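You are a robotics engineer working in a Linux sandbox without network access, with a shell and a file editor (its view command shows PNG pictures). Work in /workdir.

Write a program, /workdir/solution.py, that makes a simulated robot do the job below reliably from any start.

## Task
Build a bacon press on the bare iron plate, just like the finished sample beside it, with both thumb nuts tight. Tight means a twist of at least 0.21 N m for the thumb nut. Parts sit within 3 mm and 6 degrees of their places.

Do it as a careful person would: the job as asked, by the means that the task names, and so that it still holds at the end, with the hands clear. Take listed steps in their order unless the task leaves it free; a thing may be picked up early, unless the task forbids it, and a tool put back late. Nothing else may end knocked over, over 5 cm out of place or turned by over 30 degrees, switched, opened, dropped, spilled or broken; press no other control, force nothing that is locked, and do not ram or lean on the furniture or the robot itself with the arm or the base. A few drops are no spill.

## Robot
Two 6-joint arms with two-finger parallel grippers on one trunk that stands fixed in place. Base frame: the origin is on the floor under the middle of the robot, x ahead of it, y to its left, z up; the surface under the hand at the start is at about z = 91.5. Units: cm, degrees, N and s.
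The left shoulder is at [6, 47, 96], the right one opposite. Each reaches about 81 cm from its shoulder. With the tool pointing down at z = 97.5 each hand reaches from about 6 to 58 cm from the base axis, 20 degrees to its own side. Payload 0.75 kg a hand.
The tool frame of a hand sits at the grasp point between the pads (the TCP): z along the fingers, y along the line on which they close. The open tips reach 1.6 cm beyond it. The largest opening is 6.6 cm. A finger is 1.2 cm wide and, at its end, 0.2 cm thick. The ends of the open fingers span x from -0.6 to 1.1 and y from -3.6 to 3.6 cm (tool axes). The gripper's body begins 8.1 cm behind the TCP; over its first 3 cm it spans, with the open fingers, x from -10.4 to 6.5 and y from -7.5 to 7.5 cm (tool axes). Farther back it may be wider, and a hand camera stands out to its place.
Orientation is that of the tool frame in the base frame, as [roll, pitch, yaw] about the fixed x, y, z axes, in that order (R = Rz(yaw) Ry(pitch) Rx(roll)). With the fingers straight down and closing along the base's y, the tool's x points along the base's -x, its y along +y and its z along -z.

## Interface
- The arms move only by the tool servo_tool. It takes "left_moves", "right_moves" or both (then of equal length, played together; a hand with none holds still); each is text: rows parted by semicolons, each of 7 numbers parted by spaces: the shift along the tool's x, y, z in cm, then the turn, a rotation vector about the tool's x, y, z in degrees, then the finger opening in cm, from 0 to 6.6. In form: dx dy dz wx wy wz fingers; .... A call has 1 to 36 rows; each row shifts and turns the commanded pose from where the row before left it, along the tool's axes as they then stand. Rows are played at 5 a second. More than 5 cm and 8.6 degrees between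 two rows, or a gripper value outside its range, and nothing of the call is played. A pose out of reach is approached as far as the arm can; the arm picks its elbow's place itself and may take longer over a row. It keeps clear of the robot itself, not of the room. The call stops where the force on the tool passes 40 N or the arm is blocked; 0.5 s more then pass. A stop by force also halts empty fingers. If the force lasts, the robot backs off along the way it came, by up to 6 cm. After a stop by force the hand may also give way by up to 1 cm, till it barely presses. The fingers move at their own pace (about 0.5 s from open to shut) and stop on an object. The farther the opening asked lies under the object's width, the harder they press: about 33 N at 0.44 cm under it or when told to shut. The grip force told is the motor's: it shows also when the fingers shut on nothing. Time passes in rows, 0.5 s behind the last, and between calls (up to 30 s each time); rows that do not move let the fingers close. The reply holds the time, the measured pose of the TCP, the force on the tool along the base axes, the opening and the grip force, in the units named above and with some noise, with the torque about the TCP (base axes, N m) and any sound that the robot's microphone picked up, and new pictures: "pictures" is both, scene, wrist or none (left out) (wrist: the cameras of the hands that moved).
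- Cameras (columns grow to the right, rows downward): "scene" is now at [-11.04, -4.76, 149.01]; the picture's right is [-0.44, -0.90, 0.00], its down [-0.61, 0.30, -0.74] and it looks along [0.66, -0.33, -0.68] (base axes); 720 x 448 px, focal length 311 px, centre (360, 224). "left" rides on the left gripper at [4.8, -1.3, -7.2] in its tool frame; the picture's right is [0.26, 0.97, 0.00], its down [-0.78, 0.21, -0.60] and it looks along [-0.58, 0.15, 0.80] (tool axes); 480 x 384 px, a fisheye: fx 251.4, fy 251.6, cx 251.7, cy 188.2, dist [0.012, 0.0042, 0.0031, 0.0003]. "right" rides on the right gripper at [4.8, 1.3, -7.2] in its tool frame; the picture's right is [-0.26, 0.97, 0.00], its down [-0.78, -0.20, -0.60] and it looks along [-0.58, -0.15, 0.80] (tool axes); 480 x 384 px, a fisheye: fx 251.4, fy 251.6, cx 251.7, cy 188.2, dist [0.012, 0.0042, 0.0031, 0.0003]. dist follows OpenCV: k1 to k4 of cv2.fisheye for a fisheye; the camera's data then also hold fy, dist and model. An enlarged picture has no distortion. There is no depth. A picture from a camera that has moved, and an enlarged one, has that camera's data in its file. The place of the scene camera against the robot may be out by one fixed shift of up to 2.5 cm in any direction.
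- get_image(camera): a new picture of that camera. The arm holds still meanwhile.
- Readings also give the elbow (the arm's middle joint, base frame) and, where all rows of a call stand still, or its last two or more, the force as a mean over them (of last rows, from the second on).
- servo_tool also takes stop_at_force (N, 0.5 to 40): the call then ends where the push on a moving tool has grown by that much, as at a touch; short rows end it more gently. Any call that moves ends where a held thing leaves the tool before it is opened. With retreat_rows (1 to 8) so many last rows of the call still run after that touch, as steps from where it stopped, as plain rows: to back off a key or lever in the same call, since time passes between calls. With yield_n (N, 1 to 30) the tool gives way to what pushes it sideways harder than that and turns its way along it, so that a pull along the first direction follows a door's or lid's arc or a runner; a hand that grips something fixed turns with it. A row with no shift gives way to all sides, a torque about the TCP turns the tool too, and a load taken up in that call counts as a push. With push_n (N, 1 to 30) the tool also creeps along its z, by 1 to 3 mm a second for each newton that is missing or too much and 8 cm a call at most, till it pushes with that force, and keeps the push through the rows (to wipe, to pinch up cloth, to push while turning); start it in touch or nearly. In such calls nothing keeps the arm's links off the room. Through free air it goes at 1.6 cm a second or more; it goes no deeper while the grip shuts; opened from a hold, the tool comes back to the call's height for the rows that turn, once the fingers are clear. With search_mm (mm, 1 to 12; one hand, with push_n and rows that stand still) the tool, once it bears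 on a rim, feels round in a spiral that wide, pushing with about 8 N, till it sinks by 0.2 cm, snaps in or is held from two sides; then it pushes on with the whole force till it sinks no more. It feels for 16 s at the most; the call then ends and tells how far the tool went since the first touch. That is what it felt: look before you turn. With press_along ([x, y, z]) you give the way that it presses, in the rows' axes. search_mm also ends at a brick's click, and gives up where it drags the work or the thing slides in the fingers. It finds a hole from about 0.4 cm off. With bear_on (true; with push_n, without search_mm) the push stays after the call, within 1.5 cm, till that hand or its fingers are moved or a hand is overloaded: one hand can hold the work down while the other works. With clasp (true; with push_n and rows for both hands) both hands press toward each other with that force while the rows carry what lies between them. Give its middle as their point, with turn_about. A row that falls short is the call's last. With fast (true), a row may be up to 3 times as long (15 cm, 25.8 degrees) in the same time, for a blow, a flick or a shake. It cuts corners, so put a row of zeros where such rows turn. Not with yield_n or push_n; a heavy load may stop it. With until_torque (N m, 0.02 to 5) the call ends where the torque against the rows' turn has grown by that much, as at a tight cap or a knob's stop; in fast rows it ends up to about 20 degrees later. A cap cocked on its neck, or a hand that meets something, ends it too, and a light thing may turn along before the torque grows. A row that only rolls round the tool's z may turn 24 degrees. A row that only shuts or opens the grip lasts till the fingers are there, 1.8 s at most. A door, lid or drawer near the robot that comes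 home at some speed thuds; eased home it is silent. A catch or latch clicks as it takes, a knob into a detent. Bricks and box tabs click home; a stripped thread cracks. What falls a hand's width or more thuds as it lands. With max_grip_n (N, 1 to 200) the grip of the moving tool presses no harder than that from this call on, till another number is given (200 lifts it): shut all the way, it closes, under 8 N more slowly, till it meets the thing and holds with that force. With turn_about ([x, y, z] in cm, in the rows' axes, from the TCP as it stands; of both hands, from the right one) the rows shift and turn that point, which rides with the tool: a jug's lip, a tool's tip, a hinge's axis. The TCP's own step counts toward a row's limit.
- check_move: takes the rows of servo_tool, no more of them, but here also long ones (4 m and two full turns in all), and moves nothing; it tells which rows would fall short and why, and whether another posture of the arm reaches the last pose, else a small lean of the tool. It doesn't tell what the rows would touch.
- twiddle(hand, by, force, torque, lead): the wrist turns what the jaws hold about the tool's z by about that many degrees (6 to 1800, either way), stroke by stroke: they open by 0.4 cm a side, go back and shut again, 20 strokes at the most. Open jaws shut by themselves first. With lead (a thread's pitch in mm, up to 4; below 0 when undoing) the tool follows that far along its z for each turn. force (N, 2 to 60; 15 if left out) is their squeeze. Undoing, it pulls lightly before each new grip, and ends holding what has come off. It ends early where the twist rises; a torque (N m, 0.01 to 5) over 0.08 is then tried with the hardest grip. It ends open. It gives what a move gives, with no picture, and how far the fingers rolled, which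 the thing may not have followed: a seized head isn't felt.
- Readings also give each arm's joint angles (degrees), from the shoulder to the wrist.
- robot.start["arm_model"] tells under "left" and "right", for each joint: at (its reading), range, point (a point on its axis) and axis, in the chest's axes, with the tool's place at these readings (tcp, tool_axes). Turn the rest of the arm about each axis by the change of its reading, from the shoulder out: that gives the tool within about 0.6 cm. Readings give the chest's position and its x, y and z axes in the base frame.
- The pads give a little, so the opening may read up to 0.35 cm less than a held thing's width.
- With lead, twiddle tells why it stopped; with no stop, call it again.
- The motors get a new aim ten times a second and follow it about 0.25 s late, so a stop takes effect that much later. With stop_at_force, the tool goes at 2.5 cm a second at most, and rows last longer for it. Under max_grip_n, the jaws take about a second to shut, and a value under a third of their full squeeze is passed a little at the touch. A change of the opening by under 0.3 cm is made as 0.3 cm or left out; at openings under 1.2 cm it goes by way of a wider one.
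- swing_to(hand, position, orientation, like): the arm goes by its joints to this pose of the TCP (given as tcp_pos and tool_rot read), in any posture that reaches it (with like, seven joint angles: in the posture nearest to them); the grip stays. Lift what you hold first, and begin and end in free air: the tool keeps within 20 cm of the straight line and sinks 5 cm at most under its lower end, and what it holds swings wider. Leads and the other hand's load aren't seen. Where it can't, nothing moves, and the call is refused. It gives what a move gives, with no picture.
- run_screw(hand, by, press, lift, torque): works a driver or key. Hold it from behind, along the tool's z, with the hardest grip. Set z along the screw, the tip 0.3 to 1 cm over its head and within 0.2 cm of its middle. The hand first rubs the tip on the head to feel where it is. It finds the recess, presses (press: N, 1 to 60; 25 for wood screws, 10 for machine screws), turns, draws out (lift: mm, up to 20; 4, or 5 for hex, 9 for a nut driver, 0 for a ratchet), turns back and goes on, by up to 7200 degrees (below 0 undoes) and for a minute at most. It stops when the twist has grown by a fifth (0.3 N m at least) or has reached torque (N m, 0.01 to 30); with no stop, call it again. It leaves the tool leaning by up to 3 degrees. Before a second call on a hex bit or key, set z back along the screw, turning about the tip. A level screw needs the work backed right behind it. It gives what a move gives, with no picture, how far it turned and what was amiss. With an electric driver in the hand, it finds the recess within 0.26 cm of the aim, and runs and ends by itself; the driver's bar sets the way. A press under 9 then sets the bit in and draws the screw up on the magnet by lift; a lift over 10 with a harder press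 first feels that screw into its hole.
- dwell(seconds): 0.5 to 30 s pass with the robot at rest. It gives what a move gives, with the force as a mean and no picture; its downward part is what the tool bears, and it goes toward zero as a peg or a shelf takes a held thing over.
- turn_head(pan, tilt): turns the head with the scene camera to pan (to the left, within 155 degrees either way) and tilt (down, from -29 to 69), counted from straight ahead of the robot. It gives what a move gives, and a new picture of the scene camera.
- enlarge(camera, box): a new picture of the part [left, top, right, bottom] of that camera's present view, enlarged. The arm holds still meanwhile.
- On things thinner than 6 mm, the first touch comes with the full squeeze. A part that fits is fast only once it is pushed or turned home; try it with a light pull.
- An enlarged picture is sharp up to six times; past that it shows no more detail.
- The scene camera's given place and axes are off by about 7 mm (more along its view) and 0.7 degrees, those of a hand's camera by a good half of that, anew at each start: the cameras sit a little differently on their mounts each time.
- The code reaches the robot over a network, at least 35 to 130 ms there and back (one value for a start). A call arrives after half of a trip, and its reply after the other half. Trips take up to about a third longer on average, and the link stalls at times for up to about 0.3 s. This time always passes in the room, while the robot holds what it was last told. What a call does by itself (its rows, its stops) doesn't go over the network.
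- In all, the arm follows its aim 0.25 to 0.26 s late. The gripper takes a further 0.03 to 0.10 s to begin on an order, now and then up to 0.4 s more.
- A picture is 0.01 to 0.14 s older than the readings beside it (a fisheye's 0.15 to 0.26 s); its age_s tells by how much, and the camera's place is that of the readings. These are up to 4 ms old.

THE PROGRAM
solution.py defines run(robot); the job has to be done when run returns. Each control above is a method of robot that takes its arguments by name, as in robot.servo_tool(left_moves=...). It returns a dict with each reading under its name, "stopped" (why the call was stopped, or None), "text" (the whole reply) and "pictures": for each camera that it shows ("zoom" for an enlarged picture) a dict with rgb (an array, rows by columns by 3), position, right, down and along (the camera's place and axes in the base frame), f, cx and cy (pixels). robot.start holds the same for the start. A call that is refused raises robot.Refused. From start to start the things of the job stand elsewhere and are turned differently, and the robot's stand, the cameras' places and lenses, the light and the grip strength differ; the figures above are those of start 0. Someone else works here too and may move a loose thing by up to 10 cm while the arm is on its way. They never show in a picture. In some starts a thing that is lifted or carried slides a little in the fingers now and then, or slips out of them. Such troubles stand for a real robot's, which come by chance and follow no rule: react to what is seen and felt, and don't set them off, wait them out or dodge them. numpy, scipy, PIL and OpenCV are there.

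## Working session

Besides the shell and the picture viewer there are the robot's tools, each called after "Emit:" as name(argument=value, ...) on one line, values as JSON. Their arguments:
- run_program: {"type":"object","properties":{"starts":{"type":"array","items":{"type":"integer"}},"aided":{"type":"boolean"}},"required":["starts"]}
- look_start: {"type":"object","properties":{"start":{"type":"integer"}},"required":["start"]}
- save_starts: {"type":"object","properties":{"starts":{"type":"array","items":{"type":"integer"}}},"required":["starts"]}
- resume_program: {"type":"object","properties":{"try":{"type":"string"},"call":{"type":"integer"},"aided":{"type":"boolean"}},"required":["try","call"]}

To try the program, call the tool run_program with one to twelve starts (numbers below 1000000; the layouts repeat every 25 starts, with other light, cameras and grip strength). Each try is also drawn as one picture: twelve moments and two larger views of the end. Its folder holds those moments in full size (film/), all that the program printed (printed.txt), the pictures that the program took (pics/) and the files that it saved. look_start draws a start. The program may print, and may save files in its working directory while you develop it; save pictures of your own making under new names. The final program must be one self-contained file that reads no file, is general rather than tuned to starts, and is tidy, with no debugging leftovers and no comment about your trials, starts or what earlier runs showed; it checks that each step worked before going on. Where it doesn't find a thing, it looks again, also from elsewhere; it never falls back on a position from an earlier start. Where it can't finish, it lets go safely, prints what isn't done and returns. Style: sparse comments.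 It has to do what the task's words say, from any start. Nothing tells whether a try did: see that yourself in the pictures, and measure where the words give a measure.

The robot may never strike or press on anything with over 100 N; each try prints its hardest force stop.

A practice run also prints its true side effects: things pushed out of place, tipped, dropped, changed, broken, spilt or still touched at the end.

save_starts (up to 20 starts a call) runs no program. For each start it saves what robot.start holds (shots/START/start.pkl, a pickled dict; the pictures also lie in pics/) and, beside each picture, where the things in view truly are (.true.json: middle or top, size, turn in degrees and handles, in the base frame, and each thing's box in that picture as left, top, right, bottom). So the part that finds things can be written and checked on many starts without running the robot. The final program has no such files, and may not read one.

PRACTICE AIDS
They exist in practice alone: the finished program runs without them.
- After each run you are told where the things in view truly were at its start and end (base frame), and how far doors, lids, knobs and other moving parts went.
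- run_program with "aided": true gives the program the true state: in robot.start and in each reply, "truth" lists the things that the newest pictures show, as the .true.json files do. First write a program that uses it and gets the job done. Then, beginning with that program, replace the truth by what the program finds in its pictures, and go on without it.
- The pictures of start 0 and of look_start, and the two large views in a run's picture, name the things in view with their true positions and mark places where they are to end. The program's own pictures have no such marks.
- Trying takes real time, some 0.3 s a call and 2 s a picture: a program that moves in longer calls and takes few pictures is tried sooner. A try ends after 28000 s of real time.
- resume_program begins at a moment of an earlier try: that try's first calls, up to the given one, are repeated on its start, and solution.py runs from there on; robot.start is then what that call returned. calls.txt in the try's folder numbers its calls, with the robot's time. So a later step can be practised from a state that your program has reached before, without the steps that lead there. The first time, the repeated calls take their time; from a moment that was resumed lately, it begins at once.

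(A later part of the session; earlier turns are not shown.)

```bash
cd /workdir; cat > kin.py <<'E'
import numpy as np
from scipy.spatial.transform import Rotation as Rot
def rot(v): return Rot.from_rotvec(v).as_matrix()
def rpy(a): return Rot.from_euler('xyz',a,degrees=True).as_matrix()
def logr(R): return Rot.from_matrix(R).as_rotvec()
USED=[0,1,3,4,5,6]
class Kin:
    def __init__(s,m,chest):
        s.q0=np.radians(np.array(m['at'])[USED]); s.pt=np.array(m['point'])[USED]+chest
        s.ax=np.array(m['axis'])[USED]; s.ax/=np.linalg.norm(s.ax,axis=1)[:,None]
        s.p=np.array(m['tcp'])+chest; s.R=Rot.from_matrix(np.array(m['tool_axes']).T).as_matrix()
    def fk(s,q):
        R=np.eye(3); t=np.zeros(3); A=[];P=[]
        for i in range(6):
            a=R@s.ax[i]; p=R@s.pt[i]+t; A.append(a);P.append(p)
            Q=rot(a*(q[i]-s.q0[i])); R=Q@R; t=Q@(t-p)+p
        p=R@s.p+t; A=np.array(A)
        return p,R@s.R,np.vstack([np.cross(A,p-np.array(P)).T,A.T])
    def ik(s,p,R,q):
        q=q.copy()
        for i in range(30):
            pp,RR,J=s.fk(q); e=np.r_[p-pp,logr(R@RR.T)]
            if np.abs(e).max()<1e-7: break
            q+=np.linalg.solve(J,e)
        return q
E
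cat > an1.py <<'E'
import pickle,re,numpy as np
from kin import *
np.set_printoptions(precision=2,suppress=True,linewidth=200)
s=pickle.load(open('shots/0/start.pkl','rb'))
K=Kin(s['arm_model']['right'],np.array(s['chest position']))
p=np.array(s['right_tcp_pos']);R=rpy(s['right_tool_rot']);q=K.q0
for l in open('runs/005_start0/printed.txt'):
    if ' 6.6 ' in l and '] [' in l:
        if l.startswith('-2.5'): rows=[[-10,7.5,10,0,0,0]]
        else: rows=[[float(x) for x in l[:40].split()][:6]]
        for r in rows:
            p=p+R@r[:3];R=R@rot(np.radians(r[3:]))
        a=[np.array(eval(x)) for x in re.findall(r'\[.*?\]',l[40:])]
        qc=K.ik(p,R,q); qm=K.ik(a[0],rpy(a[1]),q)
        J=K.fk(qm)[2]
        print(l[:18],np.degrees(qc-qm),np.degrees(qm),a[0]-p, J[:3,:3].T@a[2]/100)
E
python3 an1.py
```

```text
0 0 0 0 0 0 6.6    [-0.14 -0.04  0.04  0.09 -0.06 -0.  ] [ 35.7  -12.49  76.39   0.02 116.63  35.56] [-0.02  0.03  0.  ] [-0.23 -0.23 -0.35]
0 0 0 0 0 0 6.6    [-0.14 -0.03  0.01  0.09 -0.04 -0.  ] [ 35.7  -12.5   76.42   0.02 116.61  35.56] [-0.02  0.03 -0.01] [-0.14 -0.03 -0.37]
-2.5 2.5 2.5 0 0 0 [-0.54  0.36  0.3   0.1  -0.85 -0.43] [36.54  5.53 75.29  0.   99.86 36.39] [-0.44  0.08  0.4 ] [0.07 0.02 1.96]
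0 0 0 0 0 0 6.6    [-0.33  0.13  0.26  0.08 -0.45 -0.32] [36.33  5.75 75.32  0.02 99.46 36.28] [-0.21  0.08  0.23] [ 0.19 -0.55  1.03]
0 0 0 0 0 0 6.6    [-0.3   0.11  0.29  0.08 -0.46 -0.29] [36.3   5.78 75.3   0.02 99.46 36.25] [-0.19  0.07  0.23] [ 0.28 -0.36  1.26]
0.2 0 0 0 0 0 6.6  [-0.12 -0.24  0.57  0.08 -0.39 -0.1 ] [36.29  5.79 75.45  0.02 99.29 36.25] [0.03 0.08 0.13] [-0.07 -1.53 -2.92]
0.2 0 0 0 0 0 6.6  [ 0.02 -0.62  0.67  0.04 -0.33  0.03] [36.33  5.85 75.77  0.06 99.14 36.29] [ 0.19  0.1  -0.07] [-0.51 -1.52 -3.17]
0.2 0 0 0 0 0 6.6  [ 0.07 -0.96  0.57  0.05 -0.38  0.19] [36.46  5.86 76.29  0.06 99.1  36.31] [ 0.24  0.09 -0.35] [-0.34 -1.91 -4.01]
0.2 0 0 0 0 0 6.6  [ 0.08 -1.22  0.66  0.07 -0.36  0.19] [36.63  5.79 76.62  0.04 98.99 36.48] [ 0.32  0.14 -0.47] [-0.24 -1.22 -3.88]
0.2 0 0 0 0 0 6.6  [ 0.03 -1.55  0.72  0.1  -0.38  0.16] [36.86  5.8  76.96  0.   98.92 36.7 ] [ 0.38  0.21 -0.65] [-0.14 -0.63 -4.27]
0.2 0 0 0 0 0 6.6  [ 0.1  -1.65  0.61  0.06 -0.38  0.22] [36.97  5.58 77.48  0.05 98.84 36.82] [ 0.39  0.18 -0.77] [-0.23 -0.85 -5.01]
0.2 0 0 0 0 0 6.6  [ 0.07 -1.75  0.69  0.06 -0.36  0.19] [37.19  5.36 77.8   0.05 98.73 37.03] [ 0.42  0.23 -0.79] [ 0.04 -0.42 -4.64]
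0.2 0 0 0 0 0 6.6  [ 0.08 -1.74  0.64  0.13 -0.38  0.22] [37.36  5.03 78.25 -0.02 98.68 37.19] [ 0.42  0.19 -0.81] [-0.04 -0.72 -4.56]
-0.2 0 0 0 0 0 6.6 [-0.08 -1.35  0.17  0.05 -0.24  0.04] [37.34  4.95 78.32  0.06 98.62 37.18] [ 0.2   0.19 -0.79] [ 0.17  0.58 -1.97]
-0.2 0 0 0 0 0 6.6 [-0.26 -1.03 -0.21  0.05 -0.18 -0.14] [37.34  4.96 78.3   0.06 98.64 37.18] [ 0.    0.19 -0.78] [0.3  0.93 0.43]
-0.2 0 0 0 0 0 6.6 [-0.25 -0.74 -0.32  0.09 -0.14 -0.22] [37.14  4.99 78.01  0.01 98.68 37.08] [-0.05  0.12 -0.65] [0.11 2.25 3.07]
-0.2 0 0 0 0 0 6.6 [-0.19 -0.33 -0.65  0.06  0.06 -0.08] [36.9   4.9  77.92  0.04 98.57 36.75] [-0.13  0.03 -0.55] [0.44 1.45 3.07]
-0.2 0 0 0 0 0 6.6 [-0.14  0.03 -0.62  0.06  0.17 -0.13] [36.67  4.86 77.48  0.04 98.55 36.62] [-0.14 -0.02 -0.3 ] [-0.03  1.43  3.82]
-0.2 0 0 0 0 0 6.6 [-0.17  0.33 -0.56  0.08  0.17 -0.16] [36.52  4.89 77.    0.02 98.64 36.47] [-0.19 -0.04 -0.07] [-0.01  1.52  4.27]
-0.2 0 0 0 0 0 6.6 [-0.13  0.48 -0.51  0.06  0.12 -0.12] [36.3   5.08 76.53  0.04 98.79 36.26] [-0.21 -0.08  0.05] [0.05 1.43 4.57]
-0.2 0 0 0 0 0 6.6 [-0.02  0.35 -0.35  0.06  0.08 -0.01] [36.02  5.53 75.94  0.04 98.92 35.98] [-0.12 -0.1   0.06] [0.33 1.52 4.62]
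0 0.2 0 0 0 0 6.6  [ 0.08  0.32 -0.48  0.08  0.1   0.09] [36.16  5.81 75.75  0.02 98.97 36.12] [-0.09 -0.17 -0.03] [-0.47  1.13  4.58]
0 0.2 0 0 0 0 6.6  [ 0.05  0.26 -0.11  0.06 -0.07  0.06] [36.42  6.11 75.07  0.04 99.21 36.38] [-0.06 -0.12  0.12] [-0.34  1.73  4.81]
0 0.2 0 0 0 0 6.6  [-0.    0.41 -0.44  0.14  0.05  0.12] [36.72  6.21 75.07 -0.04 99.17 36.56] [-0.13 -0.16  0.05] [-0.1   1.08  4.33]
0 0.2 0 0 0 0 6.6  [ 0.1   0.5  -0.51  0.06  0.09  0.2 ] [36.85  6.36 74.82  0.05 99.21 36.71] [-0.13 -0.21  0.08] [-0.57  1.49  4.81]
0 0.2 0 0 0 0 6.6  [ 0.06  0.33 -0.26  0.06  0.01  0.17] [37.13  6.79 74.24  0.05 99.37 36.98] [-0.08 -0.14  0.09] [0.01 1.58 4.87]
0 0.2 0 0 0 0 6.6  [ 0.03  0.44 -0.62  0.14  0.2   0.15] [37.39  6.93 74.26 -0.03 99.26 37.23] [-0.12 -0.18 -0.02] [-0.11  1.55  4.72]
0 0.2 0 0 0 0 6.6  [ 0.09  0.31 -0.36  0.06  0.12  0.2 ] [37.55  7.31 73.67  0.05 99.42 37.41] [-0.05 -0.15  0.03] [-0.32  1.59  4.74]
0 0.2 0 0 0 0 6.6  [ 0.09  0.35 -0.45  0.06  0.17  0.1 ] [37.78  7.53 73.41  0.05 99.45 37.74] [-0.06 -0.16  0.01] [-0.57  1.45  4.61]
0 -0.2 0 0 0 0 6.6 [-0.18  0.12 -0.12  0.14  0.02 -0.16] [37.82  7.5  73.43 -0.03 99.52 37.77] [-0.09  0.02  0.02] [-0.17  1.4   3.78]
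0 -0.2 0 0 0 0 6.6 [-0.27 -0.19  0.31  0.14 -0.1  -0.25] [37.68  7.56 73.33 -0.03 99.56 37.63] [-0.01  0.16  0.03] [ 0.26 -1.14 -2.02]
0 -0.2 0 0 0 0 6.6 [-0.28 -0.42  0.41  0.1  -0.18 -0.26] [37.46  7.54 73.57  0.01 99.56 37.41] [ 0.02  0.21 -0.08] [ 0.31 -2.07 -3.48]
0 -0.2 0 0 0 0 6.6 [-0.24 -0.72  0.47  0.08 -0.31 -0.12] [37.19  7.59 73.84  0.03 99.61 37.04] [ 0.07  0.22 -0.25] [ 0.21 -1.61 -3.65]
0 -0.2 0 0 0 0 6.6 [-0.25 -0.94  0.58  0.1  -0.34 -0.13] [36.96  7.56 74.05  0.01 99.56 36.81] [ 0.13  0.26 -0.34] [ 0.55 -1.63 -4.02]
0 -0.2 0 0 0 0 6.6 [-0.23 -1.17  0.45  0.06 -0.2  -0.22] [36.71  7.54 74.51  0.04 99.35 36.66] [ 0.18  0.3  -0.56] [ 0.27 -1.42 -4.17]
0 -0.2 0 0 0 0 6.6 [-0.15 -1.36  0.5   0.09 -0.2  -0.13] [36.39  7.49 74.77  0.01 99.28 36.33] [ 0.27  0.28 -0.66] [ 0.14 -1.06 -4.31]
0 -0.2 0 0 0 0 6.6 [-0.18 -1.67  0.69  0.05 -0.3  -0.17] [36.19  7.56 74.9   0.05 99.3  36.13] [ 0.32  0.36 -0.77] [ 0.37 -1.28 -4.54]
0 0 0.2 0 0 0 6.6  [-0.18 -1.65  0.52  0.08 -0.29 -0.16] [36.18  7.47 75.54  0.02 98.89 36.12] [ 0.28  0.33 -0.84] [ 0.37 -0.86 -4.59]
0 0 0.2 0 0 0 6.6  [-0.18 -1.7   0.45  0.1  -0.31 -0.15] [36.18  7.46 76.07  0.   98.5  36.12] [ 0.27  0.31 -0.91] [ 0.16 -0.79 -4.96]
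0 0 0.2 0 0 0 6.6  [-0.15 -1.68  0.44  0.08 -0.19 -0.13] [36.16  7.38 76.54  0.02 97.98 36.1 ] [ 0.3   0.32 -0.9 ] [ 0.09 -0.66 -4.72]
0 0 0.2 0 0 0 6.6  [-0.17 -1.74  0.64  0.08 -0.32 -0.14] [36.17  7.39 76.79  0.02 97.71 36.11] [ 0.32  0.34 -0.84] [ 0.24 -0.92 -4.83]
0 0 0.2 0 0 0 6.6  [-0.15 -1.61  0.42  0.08 -0.24 -0.13] [36.16  7.21 77.46  0.02 97.23 36.09] [ 0.27  0.29 -0.86] [-0.08 -0.72 -4.86]
0 0 0.2 0 0 0 6.6  [-0.17 -1.63  0.6   0.08 -0.4  -0.15] [36.18  7.18 77.73  0.02 96.99 36.11] [ 0.26  0.3  -0.78] [-0.12 -0.65 -4.67]
0 0 0.2 0 0 0 6.6  [-0.19 -1.68  0.52  0.1  -0.4  -0.16] [36.19  7.19 78.26  0.   96.59 36.13] [ 0.24  0.29 -0.86] [ 0.1  -1.06 -5.22]
0 0 0.2 0 0 0 6.6  [-0.14 -1.6   0.39  0.08 -0.21 -0.11] [36.14  7.06 78.82  0.02 96.01 36.08] [ 0.26  0.27 -0.87] [ 0.16 -0.67 -4.94]
0 0 -0.2 0 0 0 6.6 [-0.14 -1.56 -0.04  0.08  0.18 -0.11] [36.14  7.06 78.82  0.02 96.01 36.08] [ 0.26  0.27 -1.07] [ 0.47  1.51 -0.3 ]
0 0 -0.2 0 0 0 6.6 [-0.13 -1.44 -0.45  0.04  0.25 -0.11] [36.14  6.99 78.78  0.06 96.34 36.08] [ 0.16  0.21 -1.2 ] [0.03 2.43 1.32]
0 0 -0.2 0 0 0 6.6 [-0.11 -1.44 -0.47  0.06  0.13 -0.09] [36.12  7.04 78.36  0.04 96.86 36.05] [ 0.14  0.17 -1.21] [-0.11  2.79  2.35]
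0 0 -0.2 0 0 0 6.6 [-0.13 -1.32 -0.81  0.06  0.35 -0.1 ] [36.13  6.97 78.24  0.04 97.04 36.06] [ 0.1   0.15 -1.3 ] [0.04 2.78 2.27]
0 0 -0.2 0 0 0 6.6 [-0.11 -1.25 -0.57  0.04  0.18 -0.08] [36.11  6.96 77.55  0.06 97.61 36.05] [ 0.1   0.15 -1.13] [0.27 2.49 2.26]
0 0 -0.2 0 0 0 6.6 [-0.15 -1.16 -0.64  0.1   0.25 -0.12] [36.15  6.93 77.16 -0.   97.95 36.08] [ 0.09  0.15 -1.11] [-0.3   2.78  2.44]
0 0 -0.2 0 0 0 6.6 [-0.13 -1.08 -0.52  0.08  0.18 -0.11] [36.14  6.9  76.58  0.02 98.42 36.08] [ 0.09  0.15 -0.99] [-0.28  2.49  2.72]
0 0 -0.2 0 0 0 6.6 [-0.12 -1.02 -0.6   0.08  0.2  -0.09] [36.12  6.91 76.19  0.02 98.8  36.06] [ 0.08  0.12 -0.99] [0.1  2.47 2.74]
0 0 0 1 0 0 6.6    [ 0.1  -0.59 -0.48 -0.07  0.13  0.1 ] [36.31  6.9  75.52 -0.64 99.58 36.15] [ 0.07 -0.01 -0.64] [-0.02  2.22  3.38]
0 0 0 1 0 0 6.6    [ 0.1  -0.17 -0.21 -0.3  -0.02  0.06] [ 36.73   6.91  74.72  -1.22 100.45  36.46] [-0.04  0.01 -0.22] [-0.06  1.91  4.18]
0 0 0 1 0 0 6.6    [ 0.15  0.26 -0.19 -0.34 -0.18  0.2 ] [ 37.09   6.91  74.16  -1.99 101.33  36.57] [-0.15 -0.1   0.08] [-0.29  1.12  4.54]
0 0 0 1 0 0 6.6    [ 0.29  0.5  -0.59 -0.39  0.41  0.31] [ 37.34   7.1   74.02  -2.73 101.46  36.7 ] [-0.07 -0.14  0.03] [-0.69  1.78  4.81]
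0 0 0 1 0 0 6.6    [ 0.1   0.4  -0.43 -0.15  0.17  0.26] [ 37.94   7.64  73.34  -3.77 102.41  36.97] [-0.11 -0.11  0.05] [-0.63  1.09  4.61]
0 0 0 -1 0 0 6.6   [-0.09 -0.04  0.13  0.17 -0.21  0.15] [ 37.72   7.64  73.3   -3.29 102.07  36.86] [-0.02 -0.02  0.05] [ 0.17 -1.42 -1.99]
0 0 0 -1 0 0 6.6   [-0.15 -0.5   0.61  0.35 -0.49  0.13] [ 37.39   7.66  73.35  -2.67 101.64  36.64] [ 0.1   0.05 -0.01] [-0.11 -1.34 -2.74]
0 0 0 -1 0 0 6.6   [-0.23 -0.91  0.46  0.18 -0.32 -0.09] [ 37.06   7.65  74.04  -1.7  100.75  36.61] [ 0.13  0.21 -0.37] [ 0.4  -1.12 -3.59]
0 0 0 -1 0 0 6.6   [-0.22 -1.36  0.68  0.21 -0.72 -0.07] [ 36.64   7.67  74.36  -0.92 100.43  36.32] [ 0.16  0.21 -0.56] [ 0.14 -0.87 -4.16]
0 0 0 -1 0 0 6.6   [-0.28 -1.72  0.68  0.26 -0.63 -0.12] [36.28  7.61 74.91 -0.16 99.63 36.09] [ 0.24  0.29 -0.81] [ 0.26 -0.86 -4.58]
0 0 0 0 1 0 6.6    [-0.12 -1.1  -0.11  0.14  0.38 -0.07] [35.82  7.57 74.95  0.55 99.61 35.84] [ 0.27  0.23 -0.8 ] [ 0.54  0.68 -2.01]
0 0 0 0 1 0 6.6    [-0.29 -0.57 -0.45  0.41  0.23 -0.18] [ 35.69   7.62  74.55   0.86 100.73  35.76] [ 0.04  0.09 -0.61] [0.1  1.66 3.28]
0 0 0 0 1 0 6.6    [-0.05 -0.   -0.28  0.04  0.01 -0.12] [ 35.16   7.64  73.63   1.81 101.93  35.52] [-0.07 -0.03 -0.14] [0.2  1.57 4.63]
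0 0 0 0 1 0 6.6    [-0.2   0.28 -0.39  0.12  0.15 -0.25] [ 35.02   7.95  73.     2.31 102.77  35.5 ] [-0.15  0.   -0.01] [0.69 1.57 4.79]
0 0 0 0 1 0 6.6    [-0.16  0.37 -0.41  0.07  0.36 -0.22] [ 34.7    8.45  72.28   2.93 103.54  35.32] [-0.11  0.02  0.04] [0.83 1.62 4.54]
0 0 0 0 -1 0 6.6   [ 0.17 -0.28  0.3  -0.34 -0.15  0.01] [ 34.65   8.51  72.3    2.77 103.07  35.24] [ 0.08  0.05 -0.03] [-0.27 -1.55 -2.75]
0 0 0 0 -1 0 6.6   [ 0.08 -0.92  0.45 -0.2  -0.49 -0.03] [ 35.03   8.56  72.9    2.05 102.44  35.43] [ 0.13  0.1  -0.38] [-0.2  -1.07 -3.15]
0 0 0 0 -1 0 6.6   [ 0.12 -1.44  0.74 -0.26 -0.71  0.1 ] [ 35.29   8.49  73.35   1.54 101.67  35.48] [ 0.23  0.17 -0.58] [-0.24 -1.   -4.35]
0 0 0 0 -1 0 6.6   [ 0.09 -1.82  0.53 -0.14 -0.46  0.11] [ 35.61   8.29  74.31   0.83 100.44  35.66] [ 0.34  0.22 -0.95] [-0.51 -1.08 -4.94]
0 0 0 0 -1 0 6.6   [ 0.12 -1.74  0.44 -0.17 -0.31  0.11] [35.88  7.62 75.15  0.27 99.31 35.85] [ 0.35  0.22 -0.94] [-0.16 -0.37 -4.71]
0 0 0 0 0 1 6.6    [ 0.   -1.64  0.33  0.05 -0.12  0.13] [36.    7.52 75.26  0.05 99.12 36.84] [ 0.36  0.23 -0.93] [-0.1  -0.81 -4.86]
0 0 0 0 0 1 6.6    [ 0.01 -1.62  0.31  0.02 -0.11  0.23] [35.99  7.5  75.28  0.08 99.11 37.74] [ 0.35  0.23 -0.93] [-0.29  0.88 -1.75]
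0 0 0 0 0 1 6.6    [ 0.04 -1.61  0.32 -0.   -0.12  0.35] [35.96  7.49 75.27  0.11 99.13 38.62] [ 0.35  0.22 -0.92] [ 0.27 -0.34 -3.73]
0 0 0 0 0 1 6.6    [ 0.05 -1.59  0.29 -0.05 -0.12  0.06] [35.95  7.48 75.3   0.15 99.12 39.91] [ 0.34  0.22 -0.92] [ 0.07 -0.02 -3.58]
0 0 0 0 0 1 6.6    [ 0.04 -1.58  0.3   0.07 -0.12  0.37] [35.96  7.47 75.29  0.03 99.12 40.6 ] [ 0.36  0.19 -0.91] [ 0.51  0.07 -2.9 ]
0 0 0 0 0 -1 6.6   [ 0.08 -1.51  0.22  0.01 -0.05 -0.31] [35.92  7.39 75.37  0.1  99.05 40.27] [ 0.35  0.18 -0.9 ] [ 0.17  0.41 -2.48]
0 0 0 0 0 -1 6.6   [ 0.06 -1.54  0.28  0.04 -0.08 -0.32] [35.94  7.43 75.3   0.06 99.08 39.29] [ 0.36  0.19 -0.89] [ 0.19  0.09 -3.4 ]
0 0 0 0 0 -1 6.6   [ 0.07 -1.6   0.36  0.01 -0.18 -0.21] [35.93  7.48 75.23  0.09 99.18 38.18] [ 0.36  0.19 -0.89] [-0.13 -0.28 -3.71]
0 0 0 0 0 -1 6.6   [ 0.09 -1.54  0.28 -0.04 -0.1  -0.2 ] [35.91  7.42 75.31  0.14 99.1  37.17] [ 0.35  0.19 -0.89] [ 0.28 -0.53 -3.87]
0 0 0 0 0 -1 6.6   [ 0.08 -1.51  0.27 -0.   -0.11 -0.11] [35.93  7.4  75.32  0.1  99.12 36.08] [ 0.34  0.18 -0.88] [-0.01  0.72 -1.62]
```

```bash
cd /workdir; cat > lib0.py <<'E'
import numpy as np, pickle, time
from kin import *
np.set_printoptions(precision=2,suppress=True,linewidth=200)
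def down(yaw,tilt=0):
    # yaw: azimuth of -x of the tool; tilt: fingers lean toward that azimuth
    return rot([0,0,np.radians(yaw)])@rot([0,-np.radians(tilt),0])@np.diag([-1.,1,-1])
class Log:
    def __init__(s,robot): s.r=robot; s.start=robot.start; s.log=[('start',{},robot.start)]; s.Refused=robot.Refused
    def __getattr__(s,n):
        def f(**k):
            t=time.time(); r=getattr(s.r,n)(**k); r['_t']=time.time()-t; s.log.append((n,k,r)); return r
        return f
    def save(s): pickle.dump(s.log,open('log.pkl','wb'))
class Arm:
    def __init__(s,robot,side):
        s.robot=robot; s.side=side
        st=pickle.load(open('/workdir/shots/0/start.pkl','rb')) if 'arm_model' not in robot.start else robot.start
        s.K=Kin(st['arm_model'][side],np.array(st['chest position'])); s.read(robot.start)
        s.cp,s.cR=s.p.copy(),s.R.copy(); s.grip=robot.start[side+'_gripper_width']
    def read(s,r):
        s.last=r; s.p=np.array(r[s.side+'_tcp_pos']); s.R=rpy(r[s.side+'_tool_rot'])
        s.q=s.K.ik(s.p,s.R,np.radians(np.array(r[s.side+'_joint angles'])[USED])); s.F=np.array(r[s.side+'_force'])
    def go(s,p=None,R=None,grip=None,step=3.,hold=1,**k):
        p=s.cp if p is None else np.array(p,float); R=s.cR if R is None else R
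        if grip is not None: s.grip=grip
        w=logr(s.cR.T@R); n=int(max(1,np.ceil(np.linalg.norm(p-s.cp)/step),np.ceil(np.degrees(np.linalg.norm(w))/8)))
        rows=[]; d=(p-s.cp)/n
        for i in range(n):
            rows.append(np.r_[s.cR.T@d,np.degrees(w/n),s.grip]); s.cR=s.cR@rot(w/n); s.cp=s.cp+d
        rows+=[np.r_[np.zeros(6),s.grip]]*hold
        r=s.robot.servo_tool(**{s.side+'_moves':';'.join(' '.join('%.4f'%v for v in x) for x in rows)},**k)
        s.read(r)
        print(s.side[0],r['clock'],'cmd',s.cp,'err',s.p-s.cp,np.degrees(logr(s.R@s.cR.T)),'F',s.F,'w',r[s.side+'_gripper_width'],r[s.side+'_grasp_force'],r['stopped'] or '')
        return r
def proj(p, P):
    d=np.array(P)-p['position']
    return np.array([p['cx']+p['f']*d@p['right']/(d@p['along']), p['cy']+p['f']*d@p['down']/(d@p['along'])])
def zoom(robot,P,h,cam=None):
    cam=cam or robot.start['pictures']['scene']
    u,v=proj(cam,P)
    return robot.enlarge(camera='scene',box=[int(u-h*1.6),int(v-h),int(u+h*1.6),int(v+h)])
E
cat > solution.py <<'E'
import sys; sys.path.insert(0,'/workdir')
from lib0 import *
def run(robot):
    robot=Log(robot); A=Arm(robot,'right')
    try:
        P=[((38,-30,110),0,0),((40,-30,110),0,0),((38,-30,110),0,0),((38,-27,110),0,0),((38,-30,110),0,0),((38,-30,113),0,0),((38,-30,110),0,0),((38,-30,107),0,0),((38,-30,110),0,0),
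           ((38,-30,110),40,0),((38,-30,110),80,0),((42,-25,110),120,0),((45,-32,110),170,0),((42,-28,110),80,0),((40,-28,110),-40,0),((40,-22,110),-80,0),
           ((42,-25,108),30,-20),((36,-22,110),30,15),((50,-30,110),30,0),((42,-18,112),30,0),((45,-8,112),45,20),((32,-35,105),30,0)]
        for i,(p,y,t) in enumerate(P):
            r=A.go(p,down(y,t),hold=3,pictures='wrist')
            if i in (0,10,12,15): zoom(robot,A.p+[0,0,6],55)
        A.go((38,-30,110),down(80,0),grip=2.0,hold=3,pictures='wrist'); zoom(robot,A.p+[0,0,3],40)
        A.go((38,-30,110),down(-16,0),grip=2.0,hold=3,pictures='wrist'); zoom(robot,A.p+[0,0,3],40)
        A.go(grip=0,hold=3,pictures='wrist'); zoom(robot,A.p+[0,0,3],40)
        A.go(grip=4,hold=3,pictures='wrist'); zoom(robot,A.p+[0,0,3],40)
    finally: robot.save()
E
```

```text
(no output)
```

Emit:
run_program(starts=[0], aided=true)

```text
start 0: the program ran to its end; ended at 59 s after 34 calls; force stops 0; side effects: none; picture: runs/006_start0/film.png
truly, at the start (base frame, cm): bacon press plate middle [43.5, -14.9, 96.9], turned -96.0 degrees; press weight middle [44.0, 5.0, 92.1], turned -83.0 degrees; copper heat shield middle [34.7, 2.7, 92.0], turned -102.0 degrees; walnut grip middle [47.5, -32.3, 92.5], turned -88.0 degrees; steel spacer middle [40.0, -38.7, 93.2], turned 83.0 degrees; brass ferrule middle [51.5, -44.5, 92.3], turned -129.0 degrees; steel spacer middle [39.4, -27.7, 93.2], turned -180.0 degrees; brass ferrule middle [59.8, -34.3, 92.3], turned 13.0 degrees; thumb nut middle [33.8, -9.4, 92.2], turned -110.0 degrees; thumb nut middle [33.6, -24.9, 92.2], turned -91.0 degrees
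truly, at the end (base frame, cm): bacon press plate middle [43.5, -14.9, 96.9], turned -96.0 degrees; press weight middle [44.0, 5.0, 92.1], turned -83.0 degrees; copper heat shield middle [34.7, 2.7, 92.0], turned -102.0 degrees; walnut grip middle [47.5, -32.3, 92.5], turned -88.0 degrees; steel spacer middle [40.0, -38.7, 93.2], turned 83.0 degrees; brass ferrule middle [51.5, -44.5, 92.3], turned -129.0 degrees; steel spacer middle [39.4, -27.7, 93.2], turned -180.0 degrees; brass ferrule middle [59.8, -34.3, 92.3], turned 13.0 degrees; thumb nut middle [33.8, -9.4, 92.2], turned -110.0 degrees; thumb nut middle [33.6, -24.9, 92.2], turned -91.0 degrees; finished sample press middle [56.5, 2.5, 97.1], turned -90.0 degrees
0.2   0.    0.02] [0.2 0.1 0.2] F [-11.7  -4.8  -8.9] w 6.6 0.1 
r 5.0 cmd [ 38. -30. 110.] err [ 0.31  0.12 -0.71] [-0.5   1.4   0.31] F [12.6  6.5  8.1] w 6.6 0.0 
r 6.4 cmd [ 38. -27. 110.] err [-0.14 -0.12  0.02] [0.1 0.1 0.1] F [-11.1  -8.4  -9.8] w 6.6 0.1 
r 7.8 cmd [ 38. -30. 110.] err [ 0.34  0.3  -0.78] [-0.6   1.4   0.11] F [12.8  7.7  7.1] w 6.6 0.0 
r 9.2 cmd [ 38. -30. 113.] err [ 0.05  0.07 -0.6 ] [-0.3  0.9  0.1] F [-5.2 -2.7 -8.2] w 6.6 0.0 
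r 10.6 cmd [ 38. -30. 110.] err [ 0.37  0.22 -0.84] [-0.5   1.3   0.11] F [12.4  8.1  8. ] w 6.6 0.0 
r 12.0 cmd [ 38. -30. 107.] err [ 0.31  0.09 -0.79] [-0.6   1.4   0.11] F [12.9  7.1  6.2] w 6.6 0.1 
r 13.4 cmd [ 38. -30. 110.] err [ 0.25  0.04 -0.8 ] [-0.4  1.1  0.1] F [-4.  -1.5 -8.2] w 6.6 0.0 
r 15.8 cmd [ 38. -30. 110.] err [ 0.2   0.06 -0.66] [-0.33  1.02 -0.2 ] F [-0.3 -1.2 -4.6] w 6.6 0.0 
r 18.0 cmd [ 38. -30. 110.] err [ 0.18  0.09 -0.63] [-0.32  1.07 -0.3 ] F [ 4.2  1.4 -1.1] w 6.6 0.1 
r 20.3 cmd [ 42. -25. 110.] err [-0.08 -0.11  0.11] [ 0.17  0.1  -0.1 ] F [-14.3  -8.3 -10.7] w 6.6 0.1 
r 22.9 cmd [ 45. -32. 110.] err [ 0.19  0.25 -0.34] [-0.01  0.51 -0.2 ] F [9.  3.8 6.1] w 6.6 0.0 
r 26.5 cmd [ 42. -28. 110.] err [ 0.53  0.12 -0.97] [-0.57  1.42  0.29] F [8.8 2.9 2.1] w 6.6 0.1 
r 30.9 cmd [ 40. -28. 110.] err [ 0.51  0.16 -0.83] [-0.68  1.22  0.21] F [14.2  6.9  5.9] w 6.6 0.1 
r 33.3 cmd [ 40. -22. 110.] err [ 0.02 -0.05  0.04] [-0.02  0.1   0.  ] F [-12.1 -10.7  -9.4] w 6.6 0.1 
r 37.4 cmd [ 42. -25. 108.] err [0.06 0.   0.16] [ 0.24  0.14 -0.3 ] F [-19.  -11.  -11.5] w 6.6 0.0 
r 39.6 cmd [ 36. -22. 110.] err [ 0.21  0.19 -0.89] [-0.77  0.94  0.25] F [11.2  9.3  7.2] w 6.6 0.0 
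r 42.0 cmd [ 50. -30. 110.] err [-0.04  0.09  0.12] [ 0.26  0.15 -0.1 ] F [-19.8  -7.5 -12.3] w 6.6 0.0 
r 44.1 cmd [ 42. -18. 112.] err [-0.03 -0.02 -0.46] [-0.3   0.52 -0.  ] F [-4.1 -4.6 -4.8] w 6.6 0.1 
r 46.1 cmd [ 45.  -8. 112.] err [ 0.06 -0.08 -0.08] [-0.36  0.49 -0.27] F [-15.1 -15.8 -10.9] w 6.6 0.1 
r 49.5 cmd [ 32. -35. 105.] err [ 0.18  0.23 -0.36] [-0.09  0.76 -0.  ] F [9.  6.4 2.3] w 6.6 0.1 
r 52.1 cmd [ 38. -30. 110.] err [-0.1  -0.06  0.08] [ 0.06 -0.21 -0.1 ] F [-9.8 -5.6 -5.9] w 1.98 0.1 
r 55.8 cmd [ 38. -30. 110.] err [-0.15 -0.02  0.06] [-0.   0.   0.2] F [-4.5 -2.6 -1.6] w 1.98 0.0 
r 57.5 cmd [ 38. -30. 110.] err [-0.14 -0.02  0.06] [-0.   0.   0.2] F [-4.1 -1.6 -1.5] w 0.0 25.8 
r 59.1 cmd [ 38. -30. 110.] err [-0.13 -0.02  0.06] [-0.1   0.03  0.2 ] F [-1.  -1.4  0.1] w 4.0 0.1
```

```bash
cd /workdir; cat runs/006_start0/printed.txt | cut -c1-220; ls runs/006_start0/pics | grep png | tr '\n' ' '
```

```text
r 2.2 cmd [ 38. -30. 110.] err [-0.15 -0.12  0.29] [0.2 0.  0.2] F [-3.6 -2.4  0.7] w 6.6 0.1 
r 3.7 cmd [ 40. -30. 110.] err [-0.2   0.    0.02] [0.2 0.1 0.2] F [-11.7  -4.8  -8.9] w 6.6 0.1 
r 5.0 cmd [ 38. -30. 110.] err [ 0.31  0.12 -0.71] [-0.5   1.4   0.31] F [12.6  6.5  8.1] w 6.6 0.0 
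r 6.4 cmd [ 38. -27. 110.] err [-0.14 -0.12  0.02] [0.1 0.1 0.1] F [-11.1  -8.4  -9.8] w 6.6 0.1 
r 7.8 cmd [ 38. -30. 110.] err [ 0.34  0.3  -0.78] [-0.6   1.4   0.11] F [12.8  7.7  7.1] w 6.6 0.0 
r 9.2 cmd [ 38. -30. 113.] err [ 0.05  0.07 -0.6 ] [-0.3  0.9  0.1] F [-5.2 -2.7 -8.2] w 6.6 0.0 
r 10.6 cmd [ 38. -30. 110.] err [ 0.37  0.22 -0.84] [-0.5   1.3   0.11] F [12.4  8.1  8. ] w 6.6 0.0 
r 12.0 cmd [ 38. -30. 107.] err [ 0.31  0.09 -0.79] [-0.6   1.4   0.11] F [12.9  7.1  6.2] w 6.6 0.1 
r 13.4 cmd [ 38. -30. 110.] err [ 0.25  0.04 -0.8 ] [-0.4  1.1  0.1] F [-4.  -1.5 -8.2] w 6.6 0.0 
r 15.8 cmd [ 38. -30. 110.] err [ 0.2   0.06 -0.66] [-0.33  1.02 -0.2 ] F [-0.3 -1.2 -4.6] w 6.6 0.0 
r 18.0 cmd [ 38. -30. 110.] err [ 0.18  0.09 -0.63] [-0.32  1.07 -0.3 ] F [ 4.2  1.4 -1.1] w 6.6 0.1 
r 20.3 cmd [ 42. -25. 110.] err [-0.08 -0.11  0.11] [ 0.17  0.1  -0.1 ] F [-14.3  -8.3 -10.7] w 6.6 0.1 
r 22.9 cmd [ 45. -32. 110.] err [ 0.19  0.25 -0.34] [-0.01  0.51 -0.2 ] F [9.  3.8 6.1] w 6.6 0.0 
r 26.5 cmd [ 42. -28. 110.] err [ 0.53  0.12 -0.97] [-0.57  1.42  0.29] F [8.8 2.9 2.1] w 6.6 0.1 
r 30.9 cmd [ 40. -28. 110.] err [ 0.51  0.16 -0.83] [-0.68  1.22  0.21] F [14.2  6.9  5.9] w 6.6 0.1 
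r 33.3 cmd [ 40. -22. 110.] err [ 0.02 -0.05  0.04] [-0.02  0.1   0.  ] F [-12.1 -10.7  -9.4] w 6.6 0.1 
r 37.4 cmd [ 42. -25. 108.] err [0.06 0.   0.16] [ 0.24  0.14 -0.3 ] F [-19.  -11.  -11.5] w 6.6 0.0 
r 39.6 cmd [ 36. -22. 110.] err [ 0.21  0.19 -0.89] [-0.77  0.94  0.25] F [11.2  9.3  7.2] w 6.6 0.0 
r 42.0 cmd [ 50. -30. 110.] err [-0.04  0.09  0.12] [ 0.26  0.15 -0.1 ] F [-19.8  -7.5 -12.3] w 6.6 0.0 
r 44.1 cmd [ 42. -18. 112.] err [-0.03 -0.02 -0.46] [-0.3   0.52 -0.  ] F [-4.1 -4.6 -4.8] w 6.6 0.1 
r 46.1 cmd [ 45.  -8. 112.] err [ 0.06 -0.08 -0.08] [-0.36  0.49 -0.27] F [-15.1 -15.8 -10.9] w 6.6 0.1 
r 49.5 cmd [ 32. -35. 105.] err [ 0.18  0.23 -0.36] [-0.09  0.76 -0.  ] F [9.  6.4 2.3] w 6.6 0.1 
r 52.1 cmd [ 38. -30. 110.] err [-0.1  -0.06  0.08] [ 0.06 -0.21 -0.1 ] F [-9.8 -5.6 -5.9] w 1.98 0.1 
r 55.8 cmd [ 38. -30. 110.] err [-0.15 -0.02  0.06] [-0.   0.   0.2] F [-4.5 -2.6 -1.6] w 1.98 0.0 
r 57.5 cmd [ 38. -30. 110.] err [-0.14 -0.02  0.06] [-0.   0.   0.2] F [-4.1 -1.6 -1.5] w 0.0 25.8 
r 59.1 cmd [ 38. -30. 110.] err [-0.13 -0.02  0.06] [-0.1   0.03  0.2 ] F [-1.  -1.4  0.1] w 4.0 0.1 
000_left.png 000_right.png 000_scene.png 001_right.png 002_zoom.png 003_right.png 004_right.png 006_right.png 007_right.png 008_right.png 009_right.png 011_right.png 012_right.png 013_right.png 015_right.png 016_zoom.png 017_right.png 018_right.png 020_zoom.png 021_right.png 022_right.png 024_right.png 025_zoom.png 026_right.png 028_right.png 029_right.png 030_right.png 032_right.png 033_right.png 035_right.png 036_zoom.png 037_right.png 039_zoom.png 040_right.png 041_zoom.png 042_right.png 043_zoom.png 
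```

```bash
cd /workdir; cat > mt.py <<'E'
import sys,cv2,numpy as np,glob
# usage: mt.py out cols scale files...
out,cols,sc=sys.argv[1],int(sys.argv[2]),float(sys.argv[3]); ims=[]
for f in sys.argv[4:]:
    im=cv2.imread(f); im=cv2.resize(im,None,fx=sc,fy=sc,interpolation=cv2.INTER_AREA if sc<1 else cv2.INTER_CUBIC)
    cv2.putText(im,f.split('/')[-1][:-4],(3,13),0,0.45,(0,0,255),1); ims.append(im)
h=max(i.shape[0] for i in ims); w=max(i.shape[1] for i in ims)
ims=[cv2.copyMakeBorder(i,0,h-i.shape[0],0,w-i.shape[1],0) for i in ims]
while len(ims)%cols: ims.append(np.zeros((h,w,3),np.uint8))
cv2.imwrite(out,np.vstack([np.hstack(ims[i:i+cols]) for i in range(0,len(ims),cols)]))
E
D=runs/006_start0/pics; python3 mt.py pics/m.png 2 1 $D/{002,016,020,025,036,039,041,043}_zoom.png; python3 mt.py pics/m2.png 4 0.85 $D/{001,013,015,017,018,022,024,026,028,030,032,033,035,037,040,042}_right.png
```

```text
(no output)
```

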